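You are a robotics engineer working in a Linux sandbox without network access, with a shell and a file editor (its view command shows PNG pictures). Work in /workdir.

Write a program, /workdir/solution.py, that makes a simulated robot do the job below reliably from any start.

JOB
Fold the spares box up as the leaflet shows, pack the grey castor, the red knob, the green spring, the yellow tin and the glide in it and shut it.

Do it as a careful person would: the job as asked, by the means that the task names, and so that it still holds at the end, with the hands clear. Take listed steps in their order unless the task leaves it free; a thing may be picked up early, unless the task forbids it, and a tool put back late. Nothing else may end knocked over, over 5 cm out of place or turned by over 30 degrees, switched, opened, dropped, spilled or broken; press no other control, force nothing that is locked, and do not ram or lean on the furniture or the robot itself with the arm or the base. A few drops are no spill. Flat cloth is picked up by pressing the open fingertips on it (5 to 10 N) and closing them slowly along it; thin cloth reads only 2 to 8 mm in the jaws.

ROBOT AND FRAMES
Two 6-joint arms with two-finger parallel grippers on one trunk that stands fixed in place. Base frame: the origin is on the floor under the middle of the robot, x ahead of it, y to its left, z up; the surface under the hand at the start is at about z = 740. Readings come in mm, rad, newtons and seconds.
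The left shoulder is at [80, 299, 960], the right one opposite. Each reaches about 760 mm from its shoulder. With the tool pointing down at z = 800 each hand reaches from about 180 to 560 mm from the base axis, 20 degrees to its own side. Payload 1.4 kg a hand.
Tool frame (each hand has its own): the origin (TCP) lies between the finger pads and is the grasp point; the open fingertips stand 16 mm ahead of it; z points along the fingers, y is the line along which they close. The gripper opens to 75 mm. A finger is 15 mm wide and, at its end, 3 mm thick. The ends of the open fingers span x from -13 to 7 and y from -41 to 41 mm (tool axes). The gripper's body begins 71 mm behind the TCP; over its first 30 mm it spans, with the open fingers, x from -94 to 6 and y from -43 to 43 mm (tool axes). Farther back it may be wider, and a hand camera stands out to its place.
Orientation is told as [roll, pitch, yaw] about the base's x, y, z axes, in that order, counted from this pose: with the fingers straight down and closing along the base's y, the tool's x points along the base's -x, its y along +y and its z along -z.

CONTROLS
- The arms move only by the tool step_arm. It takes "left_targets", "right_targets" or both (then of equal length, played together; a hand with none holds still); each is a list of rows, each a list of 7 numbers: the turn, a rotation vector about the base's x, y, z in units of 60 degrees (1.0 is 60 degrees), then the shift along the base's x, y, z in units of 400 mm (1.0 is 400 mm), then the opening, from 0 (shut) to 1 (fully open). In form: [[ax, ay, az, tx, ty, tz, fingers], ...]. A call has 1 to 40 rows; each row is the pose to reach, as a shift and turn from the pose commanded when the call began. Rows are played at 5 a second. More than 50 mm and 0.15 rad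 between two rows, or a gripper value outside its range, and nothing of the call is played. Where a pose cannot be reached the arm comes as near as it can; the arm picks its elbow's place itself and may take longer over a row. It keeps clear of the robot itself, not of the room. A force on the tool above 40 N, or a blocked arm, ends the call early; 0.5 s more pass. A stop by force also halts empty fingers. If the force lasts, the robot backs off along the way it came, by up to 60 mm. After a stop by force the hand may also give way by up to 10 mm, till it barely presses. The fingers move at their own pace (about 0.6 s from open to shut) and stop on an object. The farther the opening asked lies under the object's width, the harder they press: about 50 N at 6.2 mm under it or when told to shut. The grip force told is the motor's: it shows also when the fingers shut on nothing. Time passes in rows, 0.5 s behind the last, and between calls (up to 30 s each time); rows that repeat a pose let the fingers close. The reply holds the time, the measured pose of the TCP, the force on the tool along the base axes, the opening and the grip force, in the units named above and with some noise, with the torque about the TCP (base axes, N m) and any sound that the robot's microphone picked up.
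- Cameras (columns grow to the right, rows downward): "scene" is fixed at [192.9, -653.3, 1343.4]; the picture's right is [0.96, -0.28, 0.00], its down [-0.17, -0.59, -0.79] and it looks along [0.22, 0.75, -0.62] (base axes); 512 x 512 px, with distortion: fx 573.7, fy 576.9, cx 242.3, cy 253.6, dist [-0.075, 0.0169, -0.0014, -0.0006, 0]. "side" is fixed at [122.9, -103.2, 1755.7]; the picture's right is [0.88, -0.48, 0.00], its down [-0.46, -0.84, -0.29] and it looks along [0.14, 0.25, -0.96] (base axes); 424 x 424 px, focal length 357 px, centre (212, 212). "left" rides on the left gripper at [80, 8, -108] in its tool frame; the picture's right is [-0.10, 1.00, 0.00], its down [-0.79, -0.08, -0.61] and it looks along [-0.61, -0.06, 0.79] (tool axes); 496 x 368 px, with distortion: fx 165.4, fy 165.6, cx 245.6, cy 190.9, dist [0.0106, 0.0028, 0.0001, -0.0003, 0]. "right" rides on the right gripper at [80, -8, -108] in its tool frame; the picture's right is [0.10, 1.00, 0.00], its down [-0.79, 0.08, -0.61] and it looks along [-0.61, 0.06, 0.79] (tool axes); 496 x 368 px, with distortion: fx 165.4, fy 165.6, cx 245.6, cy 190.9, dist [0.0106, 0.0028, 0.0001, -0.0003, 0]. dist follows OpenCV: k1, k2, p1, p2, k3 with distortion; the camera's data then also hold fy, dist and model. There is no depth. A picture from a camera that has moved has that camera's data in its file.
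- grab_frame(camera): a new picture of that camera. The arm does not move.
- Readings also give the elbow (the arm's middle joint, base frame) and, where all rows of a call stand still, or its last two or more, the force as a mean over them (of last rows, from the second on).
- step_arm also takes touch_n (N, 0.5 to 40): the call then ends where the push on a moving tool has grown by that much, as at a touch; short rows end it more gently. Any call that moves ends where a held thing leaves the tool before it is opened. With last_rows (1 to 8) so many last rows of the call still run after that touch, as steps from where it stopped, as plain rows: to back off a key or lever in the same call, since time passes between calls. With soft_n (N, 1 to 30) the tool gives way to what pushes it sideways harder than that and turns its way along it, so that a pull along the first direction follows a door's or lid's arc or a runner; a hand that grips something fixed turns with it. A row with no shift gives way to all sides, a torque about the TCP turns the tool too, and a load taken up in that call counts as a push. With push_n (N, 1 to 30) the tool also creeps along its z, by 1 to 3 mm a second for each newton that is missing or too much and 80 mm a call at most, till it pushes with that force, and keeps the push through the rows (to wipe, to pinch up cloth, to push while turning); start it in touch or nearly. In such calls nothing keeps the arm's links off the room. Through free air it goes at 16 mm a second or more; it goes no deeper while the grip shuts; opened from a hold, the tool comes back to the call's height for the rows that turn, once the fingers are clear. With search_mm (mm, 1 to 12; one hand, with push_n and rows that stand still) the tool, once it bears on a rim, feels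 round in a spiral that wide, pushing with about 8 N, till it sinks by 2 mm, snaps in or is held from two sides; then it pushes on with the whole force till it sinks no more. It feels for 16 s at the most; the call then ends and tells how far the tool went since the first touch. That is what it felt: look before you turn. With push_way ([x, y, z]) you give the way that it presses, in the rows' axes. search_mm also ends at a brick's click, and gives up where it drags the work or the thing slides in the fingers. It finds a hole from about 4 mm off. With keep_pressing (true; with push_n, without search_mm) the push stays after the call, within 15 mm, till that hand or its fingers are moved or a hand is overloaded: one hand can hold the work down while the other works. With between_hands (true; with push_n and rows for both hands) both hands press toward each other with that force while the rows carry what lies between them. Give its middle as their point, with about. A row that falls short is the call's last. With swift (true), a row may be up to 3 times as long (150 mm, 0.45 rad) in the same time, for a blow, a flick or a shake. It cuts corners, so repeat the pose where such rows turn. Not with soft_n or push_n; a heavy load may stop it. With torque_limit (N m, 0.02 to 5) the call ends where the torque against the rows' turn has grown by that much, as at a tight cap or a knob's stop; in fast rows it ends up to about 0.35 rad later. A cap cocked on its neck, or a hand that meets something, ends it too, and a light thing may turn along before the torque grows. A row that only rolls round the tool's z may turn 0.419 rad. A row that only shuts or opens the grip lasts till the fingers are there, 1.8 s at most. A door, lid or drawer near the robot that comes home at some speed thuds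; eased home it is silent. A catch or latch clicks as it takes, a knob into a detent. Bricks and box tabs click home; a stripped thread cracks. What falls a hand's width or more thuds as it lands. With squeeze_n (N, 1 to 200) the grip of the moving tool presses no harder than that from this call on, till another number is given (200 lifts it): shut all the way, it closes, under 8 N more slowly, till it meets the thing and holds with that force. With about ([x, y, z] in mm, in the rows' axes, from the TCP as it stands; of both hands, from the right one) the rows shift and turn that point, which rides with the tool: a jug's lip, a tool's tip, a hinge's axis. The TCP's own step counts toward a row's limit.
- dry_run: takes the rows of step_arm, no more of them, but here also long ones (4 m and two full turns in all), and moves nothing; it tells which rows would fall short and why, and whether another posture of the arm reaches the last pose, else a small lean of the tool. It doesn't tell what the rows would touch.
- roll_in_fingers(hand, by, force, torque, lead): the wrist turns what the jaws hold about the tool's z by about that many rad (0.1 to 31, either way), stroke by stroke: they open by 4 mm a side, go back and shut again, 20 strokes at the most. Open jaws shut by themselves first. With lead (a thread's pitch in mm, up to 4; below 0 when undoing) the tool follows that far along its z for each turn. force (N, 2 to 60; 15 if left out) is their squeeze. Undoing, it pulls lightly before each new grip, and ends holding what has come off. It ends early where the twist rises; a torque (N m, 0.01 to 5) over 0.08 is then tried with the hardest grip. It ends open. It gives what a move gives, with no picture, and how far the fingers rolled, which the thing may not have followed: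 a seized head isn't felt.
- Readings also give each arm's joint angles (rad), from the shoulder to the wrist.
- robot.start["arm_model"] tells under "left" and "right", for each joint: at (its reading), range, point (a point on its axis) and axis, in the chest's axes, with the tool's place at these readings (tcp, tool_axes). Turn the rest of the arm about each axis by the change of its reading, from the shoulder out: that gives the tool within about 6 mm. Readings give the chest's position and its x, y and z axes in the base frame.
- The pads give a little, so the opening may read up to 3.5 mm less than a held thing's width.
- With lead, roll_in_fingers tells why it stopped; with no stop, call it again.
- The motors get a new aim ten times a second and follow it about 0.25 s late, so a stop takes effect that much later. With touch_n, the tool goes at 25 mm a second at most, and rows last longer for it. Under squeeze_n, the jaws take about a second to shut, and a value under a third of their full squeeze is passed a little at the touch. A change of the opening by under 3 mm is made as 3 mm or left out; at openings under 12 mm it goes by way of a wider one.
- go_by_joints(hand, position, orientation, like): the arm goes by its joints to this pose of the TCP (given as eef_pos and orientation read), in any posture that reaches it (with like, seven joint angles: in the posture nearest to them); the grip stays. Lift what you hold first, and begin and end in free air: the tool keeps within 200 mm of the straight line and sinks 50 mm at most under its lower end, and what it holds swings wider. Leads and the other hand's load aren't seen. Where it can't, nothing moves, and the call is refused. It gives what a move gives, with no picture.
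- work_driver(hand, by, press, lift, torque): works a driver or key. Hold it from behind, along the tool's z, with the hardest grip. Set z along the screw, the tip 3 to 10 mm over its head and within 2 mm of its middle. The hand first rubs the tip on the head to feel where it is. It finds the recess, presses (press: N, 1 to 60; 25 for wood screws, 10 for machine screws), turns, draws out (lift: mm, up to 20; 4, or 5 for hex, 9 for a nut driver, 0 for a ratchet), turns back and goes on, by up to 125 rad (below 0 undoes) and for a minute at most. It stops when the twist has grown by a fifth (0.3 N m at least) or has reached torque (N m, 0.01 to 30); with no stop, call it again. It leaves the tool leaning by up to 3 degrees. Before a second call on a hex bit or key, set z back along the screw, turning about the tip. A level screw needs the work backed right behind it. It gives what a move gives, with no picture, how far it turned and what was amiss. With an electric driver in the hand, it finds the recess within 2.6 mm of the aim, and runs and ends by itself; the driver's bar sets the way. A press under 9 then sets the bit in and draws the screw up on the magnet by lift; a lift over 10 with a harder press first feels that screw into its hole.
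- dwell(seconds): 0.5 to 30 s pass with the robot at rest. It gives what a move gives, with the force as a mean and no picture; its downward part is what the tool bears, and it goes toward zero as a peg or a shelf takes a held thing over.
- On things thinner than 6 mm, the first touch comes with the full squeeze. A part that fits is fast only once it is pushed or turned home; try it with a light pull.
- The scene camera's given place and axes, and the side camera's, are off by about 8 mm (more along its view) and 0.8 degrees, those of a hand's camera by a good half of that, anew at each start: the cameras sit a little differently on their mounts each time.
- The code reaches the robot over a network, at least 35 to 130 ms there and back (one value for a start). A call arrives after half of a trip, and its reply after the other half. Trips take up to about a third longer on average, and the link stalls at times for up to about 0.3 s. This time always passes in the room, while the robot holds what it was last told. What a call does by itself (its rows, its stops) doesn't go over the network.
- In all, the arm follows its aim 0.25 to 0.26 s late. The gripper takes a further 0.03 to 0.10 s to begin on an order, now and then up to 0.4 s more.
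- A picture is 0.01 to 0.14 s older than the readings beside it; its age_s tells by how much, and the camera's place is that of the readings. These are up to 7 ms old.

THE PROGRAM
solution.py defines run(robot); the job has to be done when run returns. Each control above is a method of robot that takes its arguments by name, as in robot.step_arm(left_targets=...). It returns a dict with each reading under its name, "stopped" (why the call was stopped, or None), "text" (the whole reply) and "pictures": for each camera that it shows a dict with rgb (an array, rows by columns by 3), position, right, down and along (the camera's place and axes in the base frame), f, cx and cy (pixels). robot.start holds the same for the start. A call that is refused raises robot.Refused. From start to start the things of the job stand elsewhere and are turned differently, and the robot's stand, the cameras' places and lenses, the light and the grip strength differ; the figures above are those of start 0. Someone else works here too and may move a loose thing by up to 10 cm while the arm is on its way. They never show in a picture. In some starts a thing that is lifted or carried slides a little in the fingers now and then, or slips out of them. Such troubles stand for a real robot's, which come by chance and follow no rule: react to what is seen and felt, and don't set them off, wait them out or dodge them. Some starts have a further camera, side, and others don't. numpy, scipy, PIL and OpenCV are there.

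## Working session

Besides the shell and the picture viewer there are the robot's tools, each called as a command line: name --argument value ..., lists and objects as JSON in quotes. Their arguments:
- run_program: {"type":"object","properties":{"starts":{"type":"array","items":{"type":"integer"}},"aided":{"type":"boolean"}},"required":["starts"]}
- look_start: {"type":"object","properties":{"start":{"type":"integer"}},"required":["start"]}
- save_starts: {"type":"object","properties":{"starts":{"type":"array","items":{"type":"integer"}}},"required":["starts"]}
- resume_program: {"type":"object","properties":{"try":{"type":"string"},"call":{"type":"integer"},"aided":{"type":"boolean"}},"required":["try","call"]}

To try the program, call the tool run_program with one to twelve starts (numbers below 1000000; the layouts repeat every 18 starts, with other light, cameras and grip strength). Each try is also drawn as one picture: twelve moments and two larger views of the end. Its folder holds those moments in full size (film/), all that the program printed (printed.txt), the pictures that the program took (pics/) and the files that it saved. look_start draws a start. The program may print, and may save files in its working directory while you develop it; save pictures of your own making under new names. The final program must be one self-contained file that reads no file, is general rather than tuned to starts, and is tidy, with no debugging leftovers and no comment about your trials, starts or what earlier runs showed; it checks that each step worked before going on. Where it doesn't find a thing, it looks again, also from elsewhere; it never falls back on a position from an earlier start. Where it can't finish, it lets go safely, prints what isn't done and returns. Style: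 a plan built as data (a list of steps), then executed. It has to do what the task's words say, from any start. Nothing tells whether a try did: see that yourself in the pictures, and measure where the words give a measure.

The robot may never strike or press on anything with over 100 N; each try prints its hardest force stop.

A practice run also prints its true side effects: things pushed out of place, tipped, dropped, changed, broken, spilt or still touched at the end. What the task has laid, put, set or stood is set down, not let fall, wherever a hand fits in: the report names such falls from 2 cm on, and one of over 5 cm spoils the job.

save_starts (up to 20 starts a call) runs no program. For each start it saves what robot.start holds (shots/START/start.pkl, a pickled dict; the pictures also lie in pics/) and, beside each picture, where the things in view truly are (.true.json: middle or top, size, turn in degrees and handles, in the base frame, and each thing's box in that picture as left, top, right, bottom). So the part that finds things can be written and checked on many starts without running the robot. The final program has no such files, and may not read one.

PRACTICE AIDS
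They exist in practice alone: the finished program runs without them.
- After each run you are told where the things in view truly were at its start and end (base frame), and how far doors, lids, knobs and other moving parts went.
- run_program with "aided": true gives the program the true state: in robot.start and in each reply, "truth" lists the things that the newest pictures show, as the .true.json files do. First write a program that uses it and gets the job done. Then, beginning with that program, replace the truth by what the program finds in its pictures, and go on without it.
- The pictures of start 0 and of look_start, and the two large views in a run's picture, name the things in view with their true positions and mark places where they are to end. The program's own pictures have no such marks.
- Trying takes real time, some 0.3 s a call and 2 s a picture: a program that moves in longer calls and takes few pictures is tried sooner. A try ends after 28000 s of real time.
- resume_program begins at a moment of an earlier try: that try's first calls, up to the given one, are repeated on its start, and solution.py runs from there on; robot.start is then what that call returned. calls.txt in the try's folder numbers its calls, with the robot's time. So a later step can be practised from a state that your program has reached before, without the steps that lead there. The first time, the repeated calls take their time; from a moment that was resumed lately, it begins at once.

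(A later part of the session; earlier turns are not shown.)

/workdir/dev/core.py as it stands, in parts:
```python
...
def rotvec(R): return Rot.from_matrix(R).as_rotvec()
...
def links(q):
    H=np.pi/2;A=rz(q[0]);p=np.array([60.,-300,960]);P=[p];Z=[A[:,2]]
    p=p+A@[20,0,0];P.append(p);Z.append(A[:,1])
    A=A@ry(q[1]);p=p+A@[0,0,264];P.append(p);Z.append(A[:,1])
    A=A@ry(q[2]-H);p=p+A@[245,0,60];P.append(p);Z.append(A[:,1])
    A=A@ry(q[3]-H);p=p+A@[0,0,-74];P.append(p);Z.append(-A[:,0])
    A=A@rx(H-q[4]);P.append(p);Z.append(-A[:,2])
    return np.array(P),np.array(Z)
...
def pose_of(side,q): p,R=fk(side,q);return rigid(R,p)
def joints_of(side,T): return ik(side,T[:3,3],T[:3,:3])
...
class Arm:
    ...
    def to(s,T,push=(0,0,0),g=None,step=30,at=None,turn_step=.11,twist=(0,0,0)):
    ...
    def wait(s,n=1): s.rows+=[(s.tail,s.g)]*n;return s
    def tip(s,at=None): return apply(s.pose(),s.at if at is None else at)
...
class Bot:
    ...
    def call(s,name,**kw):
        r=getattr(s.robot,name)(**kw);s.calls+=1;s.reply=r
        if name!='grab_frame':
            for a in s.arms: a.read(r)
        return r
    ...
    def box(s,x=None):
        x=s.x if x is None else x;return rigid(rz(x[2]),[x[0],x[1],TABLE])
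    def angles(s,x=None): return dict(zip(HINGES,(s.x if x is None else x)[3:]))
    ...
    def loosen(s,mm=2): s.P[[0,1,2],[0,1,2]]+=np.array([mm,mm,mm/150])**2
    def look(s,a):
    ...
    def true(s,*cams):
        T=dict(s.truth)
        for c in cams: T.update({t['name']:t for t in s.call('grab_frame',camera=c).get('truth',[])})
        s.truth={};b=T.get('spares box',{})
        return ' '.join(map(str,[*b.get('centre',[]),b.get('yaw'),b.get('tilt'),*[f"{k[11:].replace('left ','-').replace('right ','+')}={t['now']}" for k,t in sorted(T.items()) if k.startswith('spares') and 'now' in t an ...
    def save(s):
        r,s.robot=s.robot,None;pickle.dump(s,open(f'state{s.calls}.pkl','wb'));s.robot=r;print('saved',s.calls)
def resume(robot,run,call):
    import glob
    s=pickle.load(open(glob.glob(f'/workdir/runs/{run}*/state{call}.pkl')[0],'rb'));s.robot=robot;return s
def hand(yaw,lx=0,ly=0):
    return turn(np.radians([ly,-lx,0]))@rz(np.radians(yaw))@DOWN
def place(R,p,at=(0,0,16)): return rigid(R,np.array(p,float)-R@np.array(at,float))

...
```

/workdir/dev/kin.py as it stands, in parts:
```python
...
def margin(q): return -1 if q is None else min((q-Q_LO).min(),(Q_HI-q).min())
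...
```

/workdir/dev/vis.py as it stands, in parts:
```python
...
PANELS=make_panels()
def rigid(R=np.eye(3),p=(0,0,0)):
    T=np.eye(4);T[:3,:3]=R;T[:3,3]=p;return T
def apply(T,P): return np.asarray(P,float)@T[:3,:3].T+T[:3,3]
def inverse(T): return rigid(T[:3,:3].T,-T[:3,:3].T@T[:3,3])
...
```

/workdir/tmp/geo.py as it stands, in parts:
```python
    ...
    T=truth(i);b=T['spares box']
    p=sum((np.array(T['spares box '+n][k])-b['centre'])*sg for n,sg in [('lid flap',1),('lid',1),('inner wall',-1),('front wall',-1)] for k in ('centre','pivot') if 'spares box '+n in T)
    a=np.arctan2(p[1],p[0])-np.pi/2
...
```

resume_program --try "015_start13" --call 11 --aided true

```text
start 13: the program ran to its end; ended at 55 s after 41 calls; force stops 1, the hardest at 41 N; side effects: spares pack left side is still touched; picture: runs/017_start13/film.png
truly, at the start (base frame, mm): spares box middle [447.0, -7.0, 741.0], turned -8.0 degrees; grey castor middle [350.0, -300.0, 760.0], turned -85.0 degrees; spares box inside top [447.0, -6.0, 743.0], turned -8.0 degrees; red knob middle [505.0, -276.0, 756.0], turned -177.0 degrees; green spring middle [330.0, -375.0, 753.0], turned -130.0 degrees; yellow tin middle [299.0, 302.0, 751.0], turned 9.0 degrees; glide middle [272.0, 389.0, 760.0], turned 79.0 degrees; spares box left back ear middle [340.0, 112.0, 741.0], turned to 0.0 degrees (shut 90.0, open 0.0); spares box inner wall middle [423.0, -168.0, 741.0], turned to -0.0 degrees (shut 90.0, open 0.0); spares box wall top middle [427.0, -139.0, 741.0], turned to -0.0 degrees (shut 90.0, open 0.0); spares box left front ear middle [310.0, -91.0, 741.0], turned to -0.0 degrees (shut 90.0, open 0.0); spares box front wall middle [432.0, -110.0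, 741.0], turned to -0.0 degrees (shut 90.0, open 0.0); spares box left side middle [325.0, 11.0, 741.0], turned to 0.0 degrees (shut 90.0, open 0.0); grey castor wheels middle [327.0, -302.0, 760.0], turned to -0.0 degrees (shut 0.0, open 360.0); spares box left lid wing middle [366.0, 211.0, 741.0], turned to 0.0 degrees (shut 90.0, open 0.0); spares box back wall middle [462.0, 95.0, 741.0], turned to -0.0 degrees (shut 90.0, open 0.0)
truly, at the end (base frame, mm): spares box middle [484.0, -6.0, 764.0], turned -4.0 degrees; grey castor middle [350.0, -300.0, 760.0], turned -85.0 degrees; spares box inside top [485.0, -4.0, 766.0], turned -4.0 degrees; red knob middle [505.0, -276.0, 756.0], turned -177.0 degrees; green spring middle [330.0, -375.0, 753.0], turned -130.0 degrees; yellow tin middle [299.0, 302.0, 751.0], turned 9.0 degrees; glide middle [272.0, 389.0, 760.0], turned 79.0 degrees; spares box left side middle [370.0, 3.0, 797.0], turned to 34.0 degrees (shut 90.0, open 0.0); spares box left back ear middle [378.0, 105.0, 797.0], turned to 0.1 degrees (shut 90.0, open 0.0); spares box left front ear middle [362.0, -99.0, 797.0], turned to -0.0 degrees (shut 90.0, open 0.0); spares box back wall middle [492.0, 97.0, 764.0], turned to -0.5 degrees (shut 90.0, open 0.0); grey castor wheels middle [327.0, -302.0, 760.0], turned to -0.0 degrees (shut 0.0, open 360.0); spares box left lid wing middle [389.0, 207.0, 780.0], turned to 0.1 degrees (shut 90.0, open 0.0); spares box front wall middle [476.0, -109.0, 764.0], turned to 0.2 degrees (shut 90.0, open 0.0); spares box wall top middle [474.0, -139.0, 764.0], turned to -0.1 degrees (shut 90.0, open 0.0); spares box lid middle [500.0, 195.0, 763.0], turned to -0.0 degrees (shut 90.0, open 0.0)
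truly, parts that move: spares box left back ear turns from 90 (shut) to 0 (open) degrees: 0 at the start, 0 to 0.1 on the way, 0.1 at the end; spares box inner wall turns from 90 (shut) to 0 (open) degrees: -0 at the start, -0 to -0 on the way, -0 at the end; spares box wall top turns from 90 (shut) to 0 (open) degrees: -0 at the start, -0.1 to -0 on the way, -0.1 at the end; spares box left front ear turns from 90 (shut) to 0 (open) degrees: -0 at the start, -0 to -0 on the way, -0 at the end; spares box front wall turns from 90 (shut) to 0 (open) degrees: -0 at the start, -0 to 0.4 on the way, 0.2 at the end; spares box left side turns from 90 (shut) to 0 (open) degrees: 0 at the start, 0 to 56.3 on the way, 34 at the end; grey castor wheels turns from 0 (shut) to 360 (open) degrees: -0 at the start, -0 to -0 on the way, -0 at the end; spares box left lid wing turns from 90 (shut) to 0 (open) degrees: 0 at the start, 0 to 0.1 on the way, 0.1 at the end
6] cam [-11.   -1.8   1.5] [-0.2  0.5 -0.1] 446.0 -7.0 741.0 -9.0 0 -side=35.3
open [-7.6 -2.7  1.7] 73.9 [-5.1  3.2 27.6] cam [-11.   -1.6   1.6] [-0.1  0.6 -0. ] 446.0 -7.0 741.0 -9.0 0 -side=12.1
back [-8.5 -6.6 -4.2] 74.9 [ 0.2  3.2 30.8] cam [-10.2  -2.2  -1.1] [0.4 0.7 0.1] 446.0 -7.0 741.0 -9.0 0 -side=12.1
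grip [-7.4 -5.7 -4.5] 62.7 [ 5.4  3.2 32.4] cam [-10.4  -1.9   0.3] [0.2 0.5 0.2] 446.0 -7.0 741.0 -9.0 0 -side=12.1
top 46 61.7 [-7.6 -3.1  2.7] 57.4 [ 5.1  1.2 24.3] cam [-9.8 -1.9  1.6] [-0.2  0.6 -0.1] 446.0 -7.0 741.0 -9.0 0 -side=47.3
open [-6.3 -2.8  1.7] 73.9 [-4.6  1.9 27.6] cam [-9.9 -1.8  1.6] [-0.1  0.5  0. ] 446.0 -7.0 741.0 -9.0 0 -side=19.2
back [-7.2 -6.8 -4.1] 74.9 [ 0.2  2.2 30.3] cam [-9.  -2.2 -0.9] [0.3 0.7 0. ] 446.0 -7.0 741.0 -9.0 0 -side=19.2
grip [-5.9 -5.8 -4.8] 59.0 [ 2.7  3.8 31.7] cam [-8.9 -2.3 -0.8] [0.4 0.8 0.3] 446.0 -7.0 741.0 -9.0 0 -side=19.3
top 63 54.4 [-2.6 -3.6  2.9] 50.4 [ 4.2  2.4 24.6] cam [-3.8 -2.1  1.1] [-0.1  0.8 -0.1] 447.0 -7.0 741.0 -9.0 0 -side=54.1
open [-1.6 -3.3  1.7] 73.9 [-5.1  3.4 27.8] cam [-4.3 -1.8  1.5] [-0.2  0.6  0. ] 447.0 -7.0 741.0 -9.0 0 -side=23.7
back [-2.3 -7.  -4.1] 74.7 [ 1.   2.7 31.2] cam [-3.3 -2.2 -1.2] [0.3 0.7 0. ] 447.0 -7.0 741.0 -9.0 0 -side=23.7
grip [-1.1 -6.2 -4.6] 52.5 [ 5.1  3.1 32.8] cam [-3.4 -2.4 -0.6] [0.5 0.7 0.2] 447.0 -7.0 741.0 -9.0 0 -side=23.9
top 82 41.6 [ 1.7 -4.   3. ] 45.8 [ 2.8  4.3 24. ] cam [ 0.9 -2.2  1.2] [-0.1  0.9 -0.1] 447.0 -7.0 741.0 -9.0 0 -side=56.3
open [ 2.7 -3.7  1.9] 73.8 [-5.5  3.6 27.8] cam [ 0.5 -1.9  1.2] [-0.2  0.7 -0. ] 447.0 -7.0 741.0 -9.0 0 -side=25.7
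back [ 2.3 -7.4 -4. ] 74.4 [ 0.3  5.1 32. ] cam [ 1.3 -2.3 -1.4] [ 0.6  0.8 -0. ] 447.0 -7.0 741.0 -9.0 0 -side=23.7
grip [ 3.3 -6.9 -4.7] 48.6 [ 5.2  3.3 33.3] cam [ 1.3 -2.5 -0.9] [0.5 0.8 0.1] 447.0 -7.0 741.0 -9.0 0 -side=23.6
   !! 49 stopped in row 10 (left hand): the force on the tool passed its limit at 41 N (the readings are from after the stop); the commanded pose is now the measured one ['stops so far: 1, the hardest at 41 N', 'stopped in row 10 (left hand): the force on the tool passed its limit at 41 N (the readings are from after the stop); the commanded pose is now the measured one']
top 109 18.5 [-1.1 -1.2  4.3] 44.6 [0.7 1.3 1. ] cam [ 0.5 -1.7  4.7] [ 0.7 -0.9 -0.6] 451.0 -7.0 741.0 -7.0 0 front wall=0.4 -side=55.8
   !! 51 None ['stops so far: 1, the hardest at 41 N']
(8, 16, 111) 88.59713509420719 484.0 -6.0 764.0 -4.0 9 back wall=-0.5 -side=34.0
saved 52
```

```bash
cd /workdir && cat > dev/ops.py <<'E'
from core import *
rad=np.radians
def flap_frame(name,along):
    """x outward, z up, origin on the card's top at the crease"""
    _,way,dist,_=PANELS[name];x=np.array([*way,0.]);y=np.cross([0,0,1],x)
    return rigid(np.c_[x,y,[0,0,1]],x*dist+abs(y)*along+[0,0,3])
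NAME={'side-':'left side','side+':'right side','wing-':'left lid wing','wing+':'right lid wing','flap':'lid flap'}
WIDTH={'side':53.2,'wing':45.,'flap':44.7}
def crack(B,a,name,along,flip,lean=0,Pz=30,top=28,log=print):
    Lw=WIDTH[name[:4]];d=75-Lw-5;F=B.box()@flap_frame(name,along);M=F[:3,:3]
    def put(th,g,z=0,down=0,inward=0,lift=0,ask=None,**kw):
        at=np.array([0,-flip*g/2,16.]);R=ry(-rad(th))@rx(rad(lean))@hand(-90*flip)
        if lean: at[0]=5 if lean*flip<0 else -7
        a.to(F@place(R,[-d,0,z],at),at=at,push=M@[-inward,0,-down],twist=M@[0,-lift*g,0],g=g if ask is None else ask,**kw)
    def info(s): log(s,apply(inverse(F),a.tip((0,-flip*a.width/2,16))),a.width,M.T@a.force,B.true(a.name))
    put(-3,75,45,step=40);a.wait(1);B.run();B.look(a);F=B.box()@flap_frame(name,along);M=F[:3,:3]
    put(-3,75,6,step=10);put(-3,75,0,8,lift=-3,step=3);put(-3,75,0,Pz,lift=-3);B.run()
    g=d+Lw;put(-3,g,0,Pz,3,-3,ask=g-9);a.wait(4);B.run(squeeze_n=11);info('shut')
    for th in np.linspace(-3,top,9)[1:]:
        k=min(1,(th+3)/16);put(th,g,0,Pz-3*k,3+6*k,4*k,ask=g-14)
    a.wait(1);r=B.run();info('top')
    put(top,75,0,Pz);a.wait(1);put(0,75,0,0);put(0,75,60);B.run(squeeze_n=200);info('end');B.loosen(2)
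def hold(B,a,X,Y,R,P=28,z=3):
    W=B.box();a.to(W@place(R,[X,Y,z+70]),g=0,at=(0,0,16),step=40).to(W@place(R,[X,Y,z+6]),step=20).to(W@place(R,[X,Y,z]),push=(0,0,-6),step=3).to(a.plan,push=(0,0,-P))
def lift(a,h=70): a.to(a.plan).to(rigid(np.eye(3),[0,0,h])@a.plan)
E
cat > solution.py <<'E'
import sys; sys.path.insert(0,'/workdir/dev')
from ops import *
def run(robot):
    B=resume(robot,'015',11);L,R=B.arms
    crack(B,L,'side-',30,-1)
    W=B.box();Rr=hand(-110,15,-10)
    L.to(W@place(Rr,[-160,35,60]),g=0,at=(0,0,16));hold(B,R,20,-45,hand(20,10,25));B.run();B.save()
    F=W@flap_frame('side-',35)@rigid(np.eye(3),[0,0,-1.5]);M=F[:3,:3]
    def at(al,r,off=5,f=0,n=0):
        c,s=np.cos(rad(al)),np.sin(rad(al));L.to(place(W[:3,:3]@Rr,apply(F,[r*c+off*s,0,r*s-off*c])),push=M@(f*np.array([-s,0,c])-n*np.array([c,0,s])),step=10)
    def info(s): print(s,apply(inverse(F),L.tip()),M.T@L.force,B.true('left'))
    at(5,62,0);B.run()
    for al,r,off,f,n in [(8,55,2,1,3),(20,53,5,3,5),(35,51,7,6,5),(50,48,7,8,3),(70,45,5,9,0)]: at(al,r,off,f,n)
    B.run();info(70)
    prev=70
    for al,t in ((70,0),(90,0),(90,10),(110,0),(125,0),(140,0)):
        for x in np.arange(prev,al+1,5): at(x,43,5,9*min(1,max(0,(x-al+35)/20)))
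        B.run()
        if t: B.call('dwell',seconds=t)
        info(al);prev=al-45
        for x in np.arange(al,prev-1,-9): at(x,43+(al-x)/4,5,9*max(0,1-(al-x)/30))
        B.run();print('   rest',B.true('left'))
    B.call('dwell',seconds=20);print('   later',B.true('left'))
E
```

```text
(no output)
```

resume_program --try "015_start13" --call 11 --aided true

```text
start 13: the program ran to its end; ended at 97 s after 40 calls; force stops 1, the hardest at 40 N; side effects: spares pack is still touched; picture: runs/018_start13/film.png
truly, at the start (base frame, mm): spares box middle [447.0, -7.0, 741.0], turned -8.0 degrees; grey castor middle [350.0, -300.0, 760.0], turned -85.0 degrees; spares box inside top [447.0, -6.0, 743.0], turned -8.0 degrees; red knob middle [505.0, -276.0, 756.0], turned -177.0 degrees; green spring middle [330.0, -375.0, 753.0], turned -130.0 degrees; yellow tin middle [299.0, 302.0, 751.0], turned 9.0 degrees; glide middle [272.0, 389.0, 760.0], turned 79.0 degrees; spares box left back ear middle [340.0, 112.0, 741.0], turned to 0.0 degrees (shut 90.0, open 0.0); spares box inner wall middle [423.0, -168.0, 741.0], turned to -0.0 degrees (shut 90.0, open 0.0); spares box wall top middle [427.0, -139.0, 741.0], turned to -0.0 degrees (shut 90.0, open 0.0); spares box left front ear middle [310.0, -91.0, 741.0], turned to -0.0 degrees (shut 90.0, open 0.0); spares box front wall middle [432.0, -110.0, 741.0], turned to -0.0 degrees (shut 90.0, open 0.0); spares box left side middle [325.0, 11.0, 741.0], turned to 0.0 degrees (shut 90.0, open 0.0); grey castor wheels middle [327.0, -302.0, 760.0], turned to -0.0 degrees (shut 0.0, open 360.0); spares box left lid wing middle [366.0, 211.0, 741.0], turned to 0.0 degrees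 (shut 90.0, open 0.0); spares box back wall middle [462.0, 95.0, 741.0], turned to -0.0 degrees (shut 90.0, open 0.0)
truly, at the end (base frame, mm): spares box middle [460.0, -7.0, 741.0], turned -8.0 degrees; grey castor middle [350.0, -300.0, 760.0], turned -85.0 degrees; spares box inside top [460.0, -6.0, 743.0], turned -8.0 degrees; red knob middle [505.0, -276.0, 756.0], turned -177.0 degrees; green spring middle [330.0, -375.0, 753.0], turned -130.0 degrees; yellow tin middle [299.0, 302.0, 751.0], turned 9.0 degrees; glide middle [272.0, 389.0, 760.0], turned 79.0 degrees; spares box left side middle [355.0, 7.0, 767.0], turned to 69.8 degrees (shut 90.0, open 0.0); spares box front wall middle [445.0, -110.0, 742.0], turned to 0.1 degrees (shut 90.0, open 0.0); spares box left back ear middle [369.0, 109.0, 766.0], turned to -1.1 degrees (shut 90.0, open 0.0); spares box wall top middle [441.0, -139.0, 742.0], turned to -0.0 degrees (shut 90.0, open 0.0); spares box inner wall middle [437.0, -168.0, 742.0], turned to -0.0 degrees (shut 90.0, open 0.0); spares box right side middle [582.0, -25.0, 742.0], turned to 0.2 degrees (shut 90.0, open 0.0); spares box right front ear middle [567.0, -126.0, 742.0], turned to 0.1 degrees (shut 90.0, open 0.0); spares box left front ear middle [340.0, -94.0, 766.0], turned to -1.1 degrees (shut 90.0, open 0.0); spares box back wall middle [474.0, 95.0, 742.0], turned to 0.0 degrees (shut 90.0, open 0.0)
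truly, parts that move: spares box left back ear turns from 90 (shut) to 0 (open) degrees: 0 at the start, -2.3 to 0.1 on the way, -1.1 at the end; spares box inner wall turns from 90 (shut) to 0 (open) degrees: -0 at the start, -0 to -0 on the way, -0 at the end; spares box wall top turns from 90 (shut) to 0 (open) degrees: -0 at the start, -0 to -0 on the way, -0 at the end; spares box left front ear turns from 90 (shut) to 0 (open) degrees: -0 at the start, -2.3 to -0 on the way, -1.1 at the end; spares box front wall turns from 90 (shut) to 0 (open) degrees: -0 at the start, -0 to 0.2 on the way, 0.1 at the end; spares box left side turns from 90 (shut) to 0 (open) degrees: 0 at the start, 0 to 135.8 on the way, 69.8 at the end; grey castor wheels turns from 0 (shut) to 360 (open) degrees: -0 at the start, -0 to -0 on the way, -0 at the end; spares box left lid wing turns from 90 (shut) to 0 (open) degrees: 0 at the start, 0 to 0 on the way, 0 at the end
shut [-9.2 -4.2 -4.2] 69.0 [ 2.7  2.5 31. ] 446.0 -7.0 741.0 -9.0 0
top [-6.5 -2.4  3.1] 54.2 [-2.2  6.2 23. ] 448.0 -7.0 741.0 -8.0 0 -side=14.3
end [-16.9  -0.1  59.3] 75.0 [ 0.2  0.5 -3. ] 448.0 -7.0 741.0 -8.0 0 -side=14.3
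   !! 21 stopped in row 21 (right hand): the force on the tool passed its limit at 40 N (the readings are from after the stop); the commanded pose is now the measured one ['stops so far: 1, the hardest at 40 N', 'stopped in row 21 (right hand): the force on the tool passed its limit at 40 N (the readings are from after the stop); the commanded pose is now the measured one']
saved 21
   !! 22 None ['stops so far: 1, the hardest at 40 N']
   !! 23 None ['stops so far: 1, the hardest at 40 N']
70 [-15.8  11.   65.4] [ 2.2 -0.8  0. ] 459.0 -7.0 741.0 -8.0 0 -side=33.9
   !! 25 None ['stops so far: 1, the hardest at 40 N']
70 [-23.1  13.7  69.6] [-1.4  1.3 -0.9] 459.0 -7.0 741.0 -8.0 0 -side=33.9
   !! 27 None ['stops so far: 1, the hardest at 40 N']
   rest 459.0 -7.0 741.0 -8.0 0 -side=33.9
   !! 29 None ['stops so far: 1, the hardest at 40 N']
90 [-31.3  10.   66.7] [ 3.6 -1.6  0.4] 459.0 -7.0 741.0 -8.0 0 -side=37.5
   !! 31 None ['stops so far: 1, the hardest at 40 N']
   rest 459.0 -7.0 741.0 -8.0 0 -side=37.5
   !! 33 None ['stops so far: 1, the hardest at 40 N']
90 [-33.5   9.   68.8] [ 2.5 -1.4  0.5] 460.0 -7.0 741.0 -8.0 0 -side=37.8
   !! 36 None ['stops so far: 1, the hardest at 40 N']
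   rest 459.0 -7.0 741.0 -8.0 0 -side=37.8
   !! 38 None ['stops so far: 1, the hardest at 40 N']
110 [-22.   -0.6  48.1] [ 6.  -0.7  1.5] 460.0 -8.0 741.0 -8.0 0 -side=108.7
   !! 40 None ['stops so far: 1, the hardest at 40 N']
   rest 460.0 -8.0 741.0 -8.0 0 -side=54.3
   !! 42 None ['stops so far: 1, the hardest at 40 N']
125 [-27.7  -1.   40.4] [ 7.8 -2.8  1.7] 460.0 -8.0 741.0 -8.0 0 -side=118.6
   !! 44 None ['stops so far: 1, the hardest at 40 N']
   rest 460.0 -8.0 741.0 -8.0 0 -side=60.9
   !! 46 None ['stops so far: 1, the hardest at 40 N']
140 [-47.4  -1.2  38.8] [ 4.4 -1.6  6.5] 460.0 -8.0 741.0 -8.0 0 -back ear=-2.3 -front ear=-2.3 -side=135.8
   !! 48 None ['stops so far: 1, the hardest at 40 N']
   rest 460.0 -8.0 741.0 -8.0 0 -back ear=-1.2 -front ear=-1.2 -side=70.1
   later 460.0 -7.0 741.0 -8.0 0 -back ear=-1.1 -front ear=-1.1 -side=69.8
```

```bash
cd /workdir && cat > solution.py <<'E'
import sys; sys.path.insert(0,'/workdir/dev')
from ops import *
def run(robot):
    B=resume(robot,'015',11);L,R=B.arms;rng=np.random.default_rng(1);D=[]
    L.to(place(hand(-30),[360,200,850]));R.to(place(hand(30),[360,-200,850]));B.run()
    row=lambda a,T:[*rotvec(T[:3,:3]@a.aim[:3,:3].T)/(np.pi/3),*(T[:3,3]-a.aim[:3,3])/400,a.g/75]
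    for gl,gr,N in ((0,0,130),(75,0,50)):
        L.to(L.plan,g=gl).wait(4);R.to(R.plan,g=gr).wait(4);B.run()
        for k in range(N):
            while 1:
                c=np.array([rng.uniform(270,440),rng.uniform(-90,90),800]);P={}
                for a in B.arms:
                    Rr=hand(-a.side*rng.uniform(-50,130),rng.uniform(-15,25),-a.side*rng.uniform(-5,35));p=c+rng.uniform(-1,1,3)*[50,0,30]
                    P[a]=[place(Rr,p+[0,a.side*y,0]) for y in np.arange(170,-1,-10)]
                if all(margin(joints_of(a.side,P[a][i]))>.05 for a in B.arms for i in (0,8,13)): break
            t=robot.dry_run(**{a.name+'_targets':[row(a,T) for T in P[a]] for a in B.arms})['text']
            D.append((gl,gr,P[L],P[R],t))
    for k in range(90):
        a=B.arms[0]
        while 1:
            Rr=hand(rng.uniform(-150,60),rng.uniform(-25,25),rng.uniform(-30,30));y=rng.uniform(0,250);z=rng.uniform(715,800)
            P=[place(Rr,[x,y,z]) for x in np.arange(330,119,-10)]
            if all(margin(joints_of(1,P[i]))>.05 for i in (0,6,12)): break
        t=robot.dry_run(left_targets=[row(a,T) for T in P])['text'];D.append((a.g,None,P,None,t))
        if k==45: L.to(L.plan,g=0).wait(4);R.to(place(hand(0),[330,-400,900]));B.run()
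    pickle.dump(D,open('dry.pkl','wb'));print(D[0][-1],D[1][-1],D[-1][-1])
E
```

```text
(no output)
```

resume_program --try "015_start13" --call 11

```text
start 13: the program ran to its end; ended at 39 s after 274 calls; force stops 0; side effects: none; picture: runs/019_start13/film.png
truly, at the start (base frame, mm): spares box middle [447.0, -7.0, 741.0], turned -8.0 degrees; grey castor middle [350.0, -300.0, 760.0], turned -85.0 degrees; spares box inside top [447.0, -6.0, 743.0], turned -8.0 degrees; red knob middle [505.0, -276.0, 756.0], turned -177.0 degrees; green spring middle [330.0, -375.0, 753.0], turned -130.0 degrees; yellow tin middle [299.0, 302.0, 751.0], turned 9.0 degrees; glide middle [272.0, 389.0, 760.0], turned 79.0 degrees; spares box left back ear middle [340.0, 112.0, 741.0], turned to 0.0 degrees (shut 90.0, open 0.0); spares box inner wall middle [423.0, -168.0, 741.0], turned to -0.0 degrees (shut 90.0, open 0.0); spares box wall top middle [427.0, -139.0, 741.0], turned to -0.0 degrees (shut 90.0, open 0.0); spares box left front ear middle [310.0, -91.0, 741.0], turned to -0.0 degrees (shut 90.0, open 0.0); spares box front wall middle [432.0, -110.0, 741.0], turned to -0.0 degrees (shut 90.0, open 0.0); spares box left side middle [325.0, 11.0, 741.0], turned to 0.0 degrees (shut 90.0, open 0.0); grey castor wheels middle [327.0, -302.0, 760.0], turned to -0.0 degrees (shut 0.0, open 360.0); spares box left lid wing middle [366.0, 211.0, 741.0], turned to 0.0 degrees (shut 90.0, open 0.0); spares box back wall middle [462.0, 95.0, 741.0], turned to -0.0 degrees (shut 90.0, open 0.0)
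truly, at the end (base frame, mm): spares box middle [447.0, -7.0, 741.0], turned -8.0 degrees; grey castor middle [350.0, -300.0, 760.0], turned -85.0 degrees; spares box inside top [447.0, -6.0, 743.0], turned -8.0 degrees; red knob middle [505.0, -276.0, 756.0], turned -177.0 degrees; green spring middle [330.0, -375.0, 753.0], turned -130.0 degrees; yellow tin middle [299.0, 302.0, 751.0], turned 9.0 degrees; glide middle [272.0, 389.0, 760.0], turned 79.0 degrees; spares box left lid wing middle [366.0, 211.0, 741.0], turned to 0.0 degrees (shut 90.0, open 0.0); spares box left back ear middle [340.0, 112.0, 741.0], turned to 0.0 degrees (shut 90.0, open 0.0); spares box lid middle [477.0, 192.0, 741.0], turned to 0.0 degrees (shut 90.0, open 0.0); grey castor wheels middle [327.0, -302.0, 760.0], turned to -0.0 degrees (shut 0.0, open 360.0); spares box back wall middle [462.0, 95.0, 741.0], turned to -0.0 degrees (shut 90.0, open 0.0); spares box lid flap middle [490.0, 284.0, 741.0], turned to 0.0 degrees (shut 90.0, open 0.0); spares box left side middle [325.0, 11.0, 741.0], turned to 0.0 degrees (shut 90.0, open 0.0); spares box right lid wing middle [588.0, 178.0, 741.0], turned to 0.0 degrees (shut 90.0, open 0.0); spares box right back ear middle [584.0, 76.0, 741.0], turned to 0.0 degrees (shut 90.0, open 0.0)
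truly, parts that move: spares box left back ear turns from 90 (shut) to 0 (open) degrees: 0 at the start, 0 to 0 on the way, 0 at the end; spares box inner wall turns from 90 (shut) to 0 (open) degrees: -0 at the start, -0 to -0 on the way, -0 at the end; spares box wall top turns from 90 (shut) to 0 (open) degrees: -0 at the start, -0 to -0 on the way, -0 at the end; spares box left front ear turns from 90 (shut) to 0 (open) degrees: -0 at the start, -0 to -0 on the way, -0 at the end; spares box front wall turns from 90 (shut) to 0 (open) degrees: -0 at the start, -0 to -0 on the way, -0 at the end; spares box left side turns from 90 (shut) to 0 (open) degrees: 0 at the start, 0 to 0 on the way, 0 at the end; grey castor wheels turns from 0 (shut) to 360 (open) degrees: -0 at the start, -0 to -0 on the way, -0 at the end; spares box left lid wing turns from 90 (shut) to 0 (open) degrees: 0 at the start, 0 to 0 on the way, 0 at the end
every row is in reach left hand would fall short: row 17, 18 (row 17: the arm would meet the other arm; short by 6.0 mm and 0.0 rad; another posture of the arm reaches the last pose)
right hand would fall short: row 18 (row 18: the arm would meet the other arm; short by 10.0 mm and 0.0 rad; another posture of the arm reaches the last pose) left hand would fall short: row 17, 18, 19, 20, 21, 22 (row 17: the arm would meet the robot's body; short by 9.0 mm and 0.0 rad; no clear posture reaches the last pose from here)
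```

```bash
cd /workdir && cat > dev/shape.py <<'E'
from core import *
def chain_of(a,b,r0,r1,n): return np.linspace([*a,r0],[*b,r1],n)
def spheres(side,q,g):
    w=g/2;T=pose_of(side,q);m=MIRROR if side>0 else np.eye(3);P,Z=links(q);up=(P[3]-P[4])/74;n=np.cross(Z[4],Z[5])
    G={'tip':np.vstack([chain_of((0,s*(w+2),11),(-10,s*(w+5),-20),7,14,3) for s in (1,-1)]),
       'finger':np.vstack([chain_of((-8,s*(w+11),-55),(-80,s*(w+11),-62),16,16,4) for s in (1,-1)]+[[-38,s*(w+7),-32,14] for s in (1,-1)]),
       'body':np.vstack([chain_of((-12,y,-88),(-76,y,-88),22,22,3) for y in (-26,26)]),
       'motor':chain_of((-44,0,-115),(-44,0,-175),33,33,3),
       'camera':chain_of((10,side*4,-125),(86,side*8,-116),12,16,4)}
    G={k:np.c_[apply(T,v[:,:3]),v[:,3]] for k,v in G.items()}
    f=(P[3]-P[2])
    A={'wrist':chain_of(P[4]-Z[4]*45,P[4]-Z[4]*70,36,36,2),'link':chain_of(P[4]+up*40,P[3],38,38,2),'fore':chain_of(P[3]-f*.15,P[2],38,38,6)}
    G.update({k:np.c_[v[:,:3]@m,v[:,3]] for k,v in A.items()})
    return G
E
cat > tmp/dry.py <<'E'
import sys;sys.path.insert(0,'dev')
from shape import *
import re,collections
D=pickle.load(open('runs/019_start13/dry.pkl','rb'))
def dist(gl,gr,A,B):
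    qa,qb=joints_of(1,A),joints_of(-1,B)
    if qa is None or qb is None: return None
    Sa,Sb=spheres(1,qa,gl),spheres(-1,qb,gr)
    return min(((np.linalg.norm(a[:,None,:3]-b[None,:,:3],axis=2)-a[:,None,3]-b[None,:,3]).min(),'-'.join(sorted((i,j)))) for i,a in Sa.items() for j,b in Sb.items())
S=collections.defaultdict(list);S2=collections.defaultdict(list)
for gl,gr,A,B,t in D:
    m=re.findall(r'\(row (\d+): the arm would meet the (other arm|robot.s body); short by ([\d.]+)',t)
    if not m: continue
    k=min(int(x[0]) for x in m)-1
    if k<1: continue
    if B is not None:
        a,b=dist(gl,gr,A[k-1],B[k-1]),dist(gl,gr,A[k],B[k])
        if a and b: S[b[1]].append((round(a[0]),round(b[0])))
    else:
        T=A[k].copy();T[0,3]+=min(10,float(m[0][2]));q=joints_of(1,T)
        if q is None: continue
        def sd(v):
            e=np.c_[v[:,0]-155,abs(v[:,2]-824)-29];return (np.linalg.norm(np.maximum(e,0),axis=1)+np.minimum(e.max(1),0)-v[:,3]).min()
        d,n=min((sd(v),n) for n,v in spheres(1,q,gl).items());S2[n].append((round(d),round(T[1,3])))
for k,v in S.items(): v=np.array(v);print(k,len(v),'free min',np.sort(v[:,0])[:4],'blocked max',np.sort(v[:,1])[-4:])
for k,v in S2.items(): print(k,sorted(v))
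E
python3 tmp/dry.py
```

```text
body-body 12 free min [-30 -24 -22 -15] blocked max [-18 -16 -13  -8]
body-wrist 7 free min [-4 -4  4  4] blocked max [-12  -8  -6   2]
motor-wrist 3 free min [4 6 7] blocked max [-11 -11 -10]
body-finger 15 free min [-35 -27 -25 -22] blocked max [-11 -10  -8  -6]
finger-motor 1 free min [-23] blocked max [-29]
camera-motor 3 free min [-19 -17   9] blocked max [-29 -27  -9]
wrist-wrist 11 free min [-9 -8 -2  0] blocked max [-11 -10  -9   5]
link-wrist 5 free min [ 3  9 12 13] blocked max [-7 -5 -4  0]
body-motor 1 free min [-1] blocked max [-16]
camera-wrist 3 free min [ 9 10 18] blocked max [-9 -9  2]
tip-tip 1 free min [-8] blocked max [-20]
finger-finger 3 free min [-7 -5 -3] blocked max [-25 -23 -19]
finger-wrist 1 free min [16] blocked max [-2]
finger [(2, 81), (7, 196), (8, 42), (8, 137), (8, 141), (8, 211), (9, 16), (9, 99), (9, 124), (10, 61), (10, 111), (10, 112), (10, 205), (10, 225), (10, 226), (10, 237), (10, 239), (11, 34), (11, 121), (11, 179), (11, 211), (12, 18), (12, 44), (12, 69), (12, 70), (12, 82), (12, 96), (12, 130), (12, 184), (12, 204), (12, 208), (12, 249), (13, 5), (13, 8), (13, 17), (13, 44), (13, 174), (13, 231)]
camera [(-3, 91), (1, 32), (2, 237), (4, 63), (4, 150), (4, 188), (5, 98), (5, 118), (6, 162), (6, 219), (7, 25), (7, 102), (9, 28), (9, 214), (10, 7), (10, 60), (10, 78), (10, 126), (10, 182), (11, 41), (12, 136), (12, 160), (12, 237), (15, 205)]
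tip [(5, 164), (8, 156), (9, 43), (9, 74), (9, 183), (10, 64), (10, 137), (11, 229), (12, 189)]
body [(0, 144), (1, 166), (2, 201), (3, 28), (3, 30), (3, 164), (3, 237), (5, 56), (5, 115), (7, 198), (8, 204), (8, 223), (9, 34), (9, 46), (9, 89), (10, 128), (11, 50), (11, 173), (11, 219)]
```

```bash
mkdir -p /workdir/src && cd /workdir/src && cat > a_base.py <<'E'
"""Folds the spares box as its leaflet shows, packs the five spares and shuts it.

Lengths are mm, forces N, angles of creases degrees. The box frame has its origin on the table
under the middle of the base, x towards a side wall and y towards the lid.
"""
import itertools
from dataclasses import dataclass, field

import cv2
import numpy as np
from scipy.spatial.transform import Rotation

TABLE = 740.0
UP = np.array([0.0, 0.0, 1.0])
rad = np.radians


class Trouble(Exception):
    """A step did not go as planned."""


# ---------------------------------------------------------------- geometry

def spin(axis, angle):
    """Rotation(s) about the x (0), y (1) or z (2) axis."""
    c, s = np.cos(angle), np.sin(angle)
    i, j = (axis + 1) % 3, (axis + 2) % 3
    R = np.zeros(np.shape(angle) + (3, 3))
    R[..., axis, axis] = 1
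    R[..., i, i], R[..., i, j], R[..., j, i], R[..., j, j] = c, -s, s, c
    return R


def turn(vector):
    return cv2.Rodrigues(np.array(vector, float))[0]


def rotvec(R):
    return Rotation.from_matrix(R).as_rotvec()


def vec(x, y, z):
    return np.stack(np.broadcast_arrays(x, y, z), -1).astype(float)


def times(R, v):
    return (R @ np.asarray(v, float)[..., None])[..., 0]


def rigid(R=np.eye(3), p=(0, 0, 0)):
    T = np.zeros(np.broadcast_shapes(R.shape[:-2], np.shape(p)[:-1]) + (4, 4))
    T[..., :3, :3], T[..., :3, 3], T[..., 3, 3] = R, p, 1
    return T


def shift(x, y, z):
    return rigid(p=vec(x, y, z))


def apply(T, points):
    return times(T[..., :3, :3], points) + T[..., :3, 3]


def inverse(T):
    R = np.swapaxes(T[..., :3, :3], -1, -2)
    return rigid(R, -times(R, T[..., :3, 3]))


def nudge(x):
    return rigid(turn(x[3:6]), x[:3])


def gap(A, B):
    """Distance and angle between two poses."""
    return np.linalg.norm(B[:3, 3] - A[:3, 3]), np.linalg.norm(rotvec(B[:3, :3] @ A[:3, :3].T))


def blend(A, B, u):
    R = turn(u * rotvec(B[:3, :3] @ A[:3, :3].T)) @ A[:3, :3]
    return rigid(R, A[:3, 3] + u * (B[:3, 3] - A[:3, 3]))


def wrap(angle):
    return (angle + np.pi) % (2 * np.pi) - np.pi


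def grid(*axes):
    return np.array(list(itertools.product(*axes)), float)


# ---------------------------------------------------------------- the blank

HALF = 1.5  # half the thickness of the card


@dataclass
class Panel:
    """A convex piece of card; it lies `way` from its crease, which is `offset` from the origin."""
    parent: str
    way: tuple
    offset: float
    corners: np.ndarray

    def __post_init__(self):
        V = np.array(self.corners, float)
        if np.sum(V[:, 0] * np.roll(V[:, 1], -1) - V[:, 1] * np.roll(V[:, 0], -1)) < 0:
            V = V[::-1]
        self.corners = V
        sides = np.roll(V, -1, 0) - V
        lengths = np.hypot(*sides.T)
        sides = sides / lengths[:, None]
        normals = vec(sides[:, 1], -sides[:, 0], 0)
        self.planes = np.vstack([[0, 0, 1, HALF], [0, 0, -1, HALF],
                                 np.c_[normals, np.sum(normals[:, :2] * V, 1)]])
        self.edge_points = np.array([[*(a + d * t), z, *d, 0] for a, d, n in zip(V, sides, lengths)
                                     for t in np.arange(min(5, n / 2), n - 1, 6) for z in (HALF, -HALF)])
        self.width = (V @ self.way).max() - self.offset
        self.length = np.ptp(V @ self.way[::-1])


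def make_panels():
    def band(x0, y0, x1, y1):
        return [(x0, y0), (x1, y1), (-x1, y1), (-x0, y0)]

    panels = {'base': Panel('', (0, 0), 0, band(96.6, -76.5, 96.6, 76.5)),
              'front': Panel('base', (0, -1), 76.5, band(96.6, -76.5, 96.6, -129.5)),
              'top': Panel('front', (0, -1), 129.5, band(93.8, -129.5, 93.8, -136.6)),
              'inner': Panel('top', (0, -1), 136.6, band(93.8, -136.6, 90.9, -189.2)),
              'back': Panel('base', (0, 1), 76.5, band(96.6, 76.5, 96.6, 129.5)),
              'lid': Panel('back', (0, 1), 129.5, band(92.9, 129.5, 92.9, 273.4)),
              'flap': Panel('lid', (0, 1), 272.5, band(87.2, 273.4, 75.4, 317.2))}
    tab = np.array([(36, -189.2), (36, -192.1), (68, -192.1), (68, -189.2)])
    side = np.array([(96.6, -73.3), (149.8, -73.3), (149.8, 73.3), (96.6, 73.3)])
    ear = np.array([(99.5, 73.3), (147.9, 73.3), (147.9, 113.9), (138, 133.7), (99.5, 133.7)])
    wing = np.array([(92.9, 135.5), (107, 141.3), (122, 157.7), (137, 185.3), (137, 248.7), (92.9, 266.2)])
    for s, name in ((1, 'right '), (-1, 'left ')):
        panels[name + 'tab'] = Panel('inner', (0, -1), 189.2, tab * [s, 1])
        panels[name + 'side'] = Panel('base', (s, 0), 96.6, side * [s, 1])
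        panels[name + 'back ear'] = Panel(name + 'side', (0, 1), 73.3, ear * [s, 1])
        panels[name + 'front ear'] = Panel(name + 'side', (0, -1), 73.3, ear * [s, -1])
        panels[name + 'wing'] = Panel('lid', (s, 0), 92, wing * [s, 1])
    return panels


PANELS = make_panels()
CREASES = [name for name in PANELS if name != 'base' and not name.endswith('tab')]


def panel_frames(folds):
    """For each panel, the map from the flat blank (z = 0 in mid card) to the box frame."""
    frames = {'base': shift(0, 0, HALF)}
    for name, panel in list(PANELS.items())[1:]:
        x, y = panel.way
        hinge = vec(x, y, 0) * panel.offset
        R = turn(vec(y, -x, 0) * rad(folds.get(name, 0.0)))
        frames[name] = frames[panel.parent] @ rigid(R, hinge - R @ hinge)
    return frames


def crease_frame(name):
    """On the flat blank: origin on the panel's crease, x along the panel, z up."""
    x = vec(*PANELS[name].way, 0)
    return rigid(np.c_[x, np.cross(UP, x), UP], x * PANELS[name].offset)


def rest_after(fold):
    """The angle that a crease springs back to."""
    return max(0.0, 0.59 * (fold - 15.5))


def crease_moment(name, angle, before=0.0):
    """N mm to hold a crease at these angles; `before` is the farthest it has been folded."""
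    fresh = np.minimum(0.11 * angle, 1.5 + 0.0116 * angle)
    rest = rest_after(before)
    again = (1.5 + 0.0116 * before) * (angle - rest) / max(before - rest, 15)
    return PANELS[name].length * np.maximum(0, np.where(angle < before, again, fresh))
E
cat > b_arm.py <<'E'
from a_base import *
# ---------------------------------------------------------------- the arms

DOWN = np.diag([-1.0, 1.0, -1.0])
LOWEST = np.array([-2.583, -1.536, 0.38, -1.536, 0.035, -2.059])
HIGHEST = np.array([3.019, 2.059, 3.054, 1.536, 3.107, 2.059])
STIFFNESS = np.array([75, 72, 75, 21, 18, 15.0])      # N m / rad of the servos
DRAG = np.array([3.5, 10, 7, 5, 6, 6]) * 1e-3         # rad by which friction makes a joint trail
FLEX = np.array([1, 1.2, 0.5, 5, 7, 3]) * 1e-3        # rad / N m that the encoders do not see
PLAY = np.array([2.6, 0.6, 0, 0, 1, 0.7]) * 1e-3      # rad of backlash
LINK_WEIGHTS = np.array([0, 1.4, 1, 0.45, 0.4, 0.75]) * 9.81
TIP = np.array([0, 0, 16.0])
OPEN = 75.0


def chain(side, q):
    """Points on the six joint axes, the axes, and the tool's pose. side: 1 left, -1 right."""
    q = np.moveaxis(q, -1, 0)
    A0 = spin(2, q[0])
    A1 = A0 @ spin(1, q[1])
    A2 = A1 @ spin(1, q[2] - np.pi / 2)
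    A3 = A2 @ spin(1, q[3] - np.pi / 2)
    A4 = A3 @ spin(0, np.pi / 2 - q[4])
    A5 = A4 @ spin(2, -q[5])
    steps = [0 * A0[..., 0] + [60, -300, 960], A0 @ [20, 0, 0], A1 @ [0, 0, 264], A2 @ [245, 0, 60],
             A3 @ [0, 0, -74], 0 * A0[..., 0], A5 @ [-44, 0, -166.3]]
    mirror = np.array([1, -side, 1])
    points = np.cumsum(np.stack(steps, -2), -2) * mirror
    axes = np.stack([A0[..., 2], A0[..., 1], A0[..., 1], A0[..., 1], -A3[..., 0], -A4[..., 2]], -2)
    R = A5 @ DOWN * np.outer(mirror, mirror)
    return points[..., :6, :], axes * mirror * -side, rigid(R, points[..., 6, :])


def joints_of(side, T):
    """Joint angles for tool pose(s); beyond its reach the elbow comes out over-stretched."""
    mirror = np.array([1, -side, 1])
    M = T[..., :3, :3] * np.outer(mirror, mirror) @ DOWN
    wrist = T[..., :3, 3] * mirror + M @ [44, 0, 166.3] - [60, -300, 960]
    q0 = np.arctan2(wrist[..., 1], wrist[..., 0])
    N = spin(2, -q0) @ M
    pitch = np.arctan2(N[..., 0, 2], N[..., 2, 2])
    out = np.hypot(wrist[..., 0], wrist[..., 1]) - 20 + 74 * np.sin(pitch)
    up = wrist[..., 2] + 74 * np.cos(pitch)
    upper, fore = 264.0, np.hypot(245, 60)
    cosine = (out ** 2 + up ** 2 - upper ** 2 - fore ** 2) / (2 * upper * fore)
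    bend = np.arccos(np.clip(cosine, -1, 1))
    q1 = np.arctan2(out, up) - np.arctan2(fore * np.sin(bend), upper + fore * np.cos(bend))
    q2 = bend + np.arctan2(60, 245) - np.maximum(cosine - 1, 0)
    return np.stack([q0, q1, q2, pitch - q1 - q2 + np.pi, np.arccos(np.clip(-N[..., 1, 2], -1, 1)),
                     -np.arctan2(N[..., 1, 0], N[..., 1, 1])], -1)


def joint_room(q):
    return np.minimum(q - LOWEST, HIGHEST - q).min(-1)


def hand(yaw, lean_x=0.0, lean_y=0.0):
    """Tool orientation: fingers down, turned by yaw, then their tips swung towards +x and +y."""
    return spin(1, -rad(lean_x)) @ spin(0, rad(lean_y)) @ spin(2, rad(yaw)) @ DOWN


def place(R, point, at=TIP):
    """The tool pose with orientation R that has the tool's point `at` at `point`."""
    return rigid(R, np.asarray(point, float) - times(R, at))


class Arm:
    """Turns true poses and wanted forces into rows for a soft arm with calibration errors.

    The calibration holds six joint offsets, the camera's mount and the pose of the arm's foot.
    """

    def __init__(self, name, reply, calibration):
        self.name, self.side = name, 1 if name == 'left' else -1
        self.calibration = calibration
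        self.heading = np.zeros(6)
        self.at = TIP
        self.read(reply)
        self.opening = self.width
        self.restart()

    def read(self, reply):
        R = Rotation.from_euler('xyz', reply[self.name + '_orientation']).as_matrix() @ DOWN
        self.told = rigid(R, reply[self.name + '_eef_pos'])
        self.force = np.array(reply[self.name + '_force'], float)
        self.width = float(reply[self.name + '_width'])

    def restart(self):
        """Take the measured pose as the commanded one."""
        self.rows, self.push = [], np.zeros(6)
        self.aim = self.last_row = self.told
        self.plan = self.pose()
        self.q = self.joints(self.plan)

    def foot(self, calibration):
        centre = np.array([60, 300 * self.side, 960.0])
        R = turn(calibration[15:18])
        return rigid(R, centre + calibration[12:15] - R @ centre)

    def joints(self, T):
        return joints_of(self.side, inverse(self.foot(self.calibration)) @ T)

    def yielding(self, q, push, at):
        """What the joints give unseen under weight and push, and the torques of the push."""
        P, Z, T = chain(self.side, q)
        lever = apply(T, at)[..., None, :] - P
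        torque = np.sum(np.cross(Z, lever) * push[..., None, :3] + Z * push[..., None, 3:], -1) * 1e-3
        centres = (P + P[..., [0, 2, 3, 4, 4, 5], :]) / 2
        centres[..., 5, :] += 70 * Z[..., 5, :]
        carried = np.triu(np.ones((6, 6))) * LINK_WEIGHTS
        moment = carried @ centres - P * carried.sum(1)[:, None]
        weight = (moment[..., 0] * Z[..., 1] - moment[..., 1] * Z[..., 0]) * 1e-3
        return FLEX * (weight - torque) - PLAY * np.clip(self.heading + torque / 0.3, -1, 1), torque

    def aim_joints(self, q, push, at):
        give, torque = self.yielding(q, push, at)
        return q - self.calibration[:6] - give + torque / STIFFNESS

    def bent_joints(self):
        q = joints_of(self.side, self.told)
        return q + self.yielding(q, self.push, self.at)[0]

    def pose(self, calibration=None, bent=None):
        """Where the tool truly is."""
        calibration = self.calibration if calibration is None else calibration
        bent = self.bent_joints() if bent is None else bent
        return self.foot(calibration) @ chain(self.side, bent + calibration[:6])[2]

    def add(self, q, push):
        self.heading = np.clip(self.heading + 3 * (q - self.q) / DRAG, -1, 1)
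        aim = self.aim_joints(q, push, self.at) + DRAG * self.heading
        if joint_room(aim) < -0.03:
            raise Trouble(f'the {self.name} arm cannot reach')
        T = chain(self.side, aim)[2]
        distance, angle = gap(self.last_row, T)
        n = int(max(distance / 48, angle / 0.145)) + 1
        self.rows += [(blend(self.last_row, T, k / n), self.opening) for k in range(1, n + 1)]
        self.last_row, self.q = T, q

    def go(self, T, push=(), opening=None, at=None, step=30.0):
        """Queue a straight move of the tool's point `at`, ending with this force and torque there."""
        push = np.r_[push, np.zeros(6 - len(push))]
        self.opening = self.opening if opening is None else opening
        self.at = self.at if at is None else at
        point = rigid(p=self.at)
        distance, angle = gap(self.plan @ point, T @ point)
        n = int(max(distance / step, angle / 0.12, np.linalg.norm((push - self.push)[:3]) / 4.5)) + 1
        for u in np.arange(1, n + 1) / n:
            pose = blend(self.plan @ point, T @ point, u) @ inverse(point)
            self.add(self.joints(pose), self.push + u * (push - self.push))
        self.plan, self.push = T, push
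        return self

    def swing(self, path):
        """Queue a free move through these joint angles."""
        self.push = np.zeros(6)
        for q in path:
            self.add(q, self.push)
        self.plan = self.foot(self.calibration) @ chain(self.side, self.q)[2]
        return self

    def wait(self, rows=1, opening=None):
        self.opening = self.opening if opening is None else opening
        self.rows += [(self.last_row, self.opening)] * rows
        return self

    def rise(self, height):
        return self.go(self.plan).go(shift(0, 0, height) @ self.plan)


def beads(a, b, n):
    return np.linspace(a, b, n)


def finger_beads():
    """Spheres (x, y, z, radius) that fill one shut finger, from its tip up."""
    rows = []
    for depth, n in ((2, 2), (11, 3), (23, 4), (38, 5), (56, 5), (74, 5)):
        radius = (3.5 + depth * np.interp(np.linspace(0, 1, n), [0, 0.35, 1], [0.1, 0.27, 0.12])) / 2
        x = np.linspace(7 - radius[0], -8 - 1.08 * depth + radius[-1], n)
        rows.append(np.c_[x, radius, np.full(n, 16 - depth), radius])
    return np.vstack(rows)


FINGER = finger_beads()
BODY = np.vstack([beads((-12, -26, -88, 22), (-76, -26, -88, 22), 3), beads((-12, 26, -88, 22), (-76, 26, -88, 22), 3),
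                  beads((-44, 0, -115, 33), (-44, 0, -175, 33), 3), beads((10, 0, -125, 14), (86, 0, -116, 20), 4)])
TIP_BEADS = np.flatnonzero(np.tile(FINGER[:, 2] > 0, 2))
PAD_BEADS = np.flatnonzero(np.tile(FINGER[:, 2] > -45, 2))
RADII = np.r_[FINGER[:, 3], FINGER[:, 3], BODY[:, 3], [36] * 2, [38] * 8]


def arm_beads(side, q, opening):
    """Centres of the spheres (RADII) that fill fingers, hand, wrist and forearm."""
    P, Z, T = chain(side, q)
    finger = FINGER[:, :3] + vec(0, np.asarray(opening)[..., None] / 2, 0)
    tool = T[..., None, :, :]
    elbow, fore, wrist = (P[..., k:k + 1, :] for k in (2, 3, 4))
    forward = Z[..., 4:5, :] * side
    return np.concatenate([apply(tool, finger), apply(tool, finger * [1, -1, 1]), apply(tool, BODY[:, :3]),
                           wrist + forward * [[45], [70]], wrist + (fore - wrist) * [[0.55], [1]],
                           fore + (elbow - fore) * np.linspace(0.15, 1, 6)[:, None]], -2)
E
cd /workdir && python3 - <<'E'
import sys;sys.path[:0]=['src','dev']
import b_arm as N, core as O, shape as S, numpy as np
q=np.array([.3,.9,1.1,1.,1.3,.5])
for side in (1,-1):
    P,Z,T=N.chain(side,q);print(abs(T-O.pose_of(side,q)).max(),N.joints_of(side,T)-q)
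    J=O.jac(side,q);print(abs(np.cross(Z,T[:3,3]-P).T*1e-3-J[:3]).max(),abs(Z.T-J[3:]).max())
    print(N.arm_beads(side,q,0.)[-10:-7].round(),S.spheres(side,q,0)['wrist'].round())
    a=N.Arm.__new__(N.Arm);a.side=side;a.heading=np.zeros(6);print(a.yielding(q,np.zeros(6),N.TIP)[0]/N.FLEX,O.weight(q))
E
```

```text
0.0 [ 0. -0.  0. -0.  0.  0.]
2.1426884211084296e-06 1.540090277529771e-11
[[ 566.  144. 1010.]
 [ 590.  136. 1013.]
 [ 518.  158. 1044.]] [[ 566.  144. 1010.   36.]
 [ 590.  136. 1013.   36.]]
[ 0.  11.9  5.2  0.1 -0.1 -0. ] [ 0.  12.   5.3  0.2  0.1  0. ]
0.0 [ 0. -0.  0. -0.  0.  0.]
2.1426884211084296e-06 1.540090277529771e-11
[[ 566. -144. 1010.]
 [ 590. -136. 1013.]
 [ 518. -158. 1044.]] [[ 566. -144. 1010.   36.]
 [ 590. -136. 1013.   36.]]
[ 0.  12.   5.3  0.2  0.1  0. ] [ 0.  12.   5.3  0.2  0.1  0. ]
```

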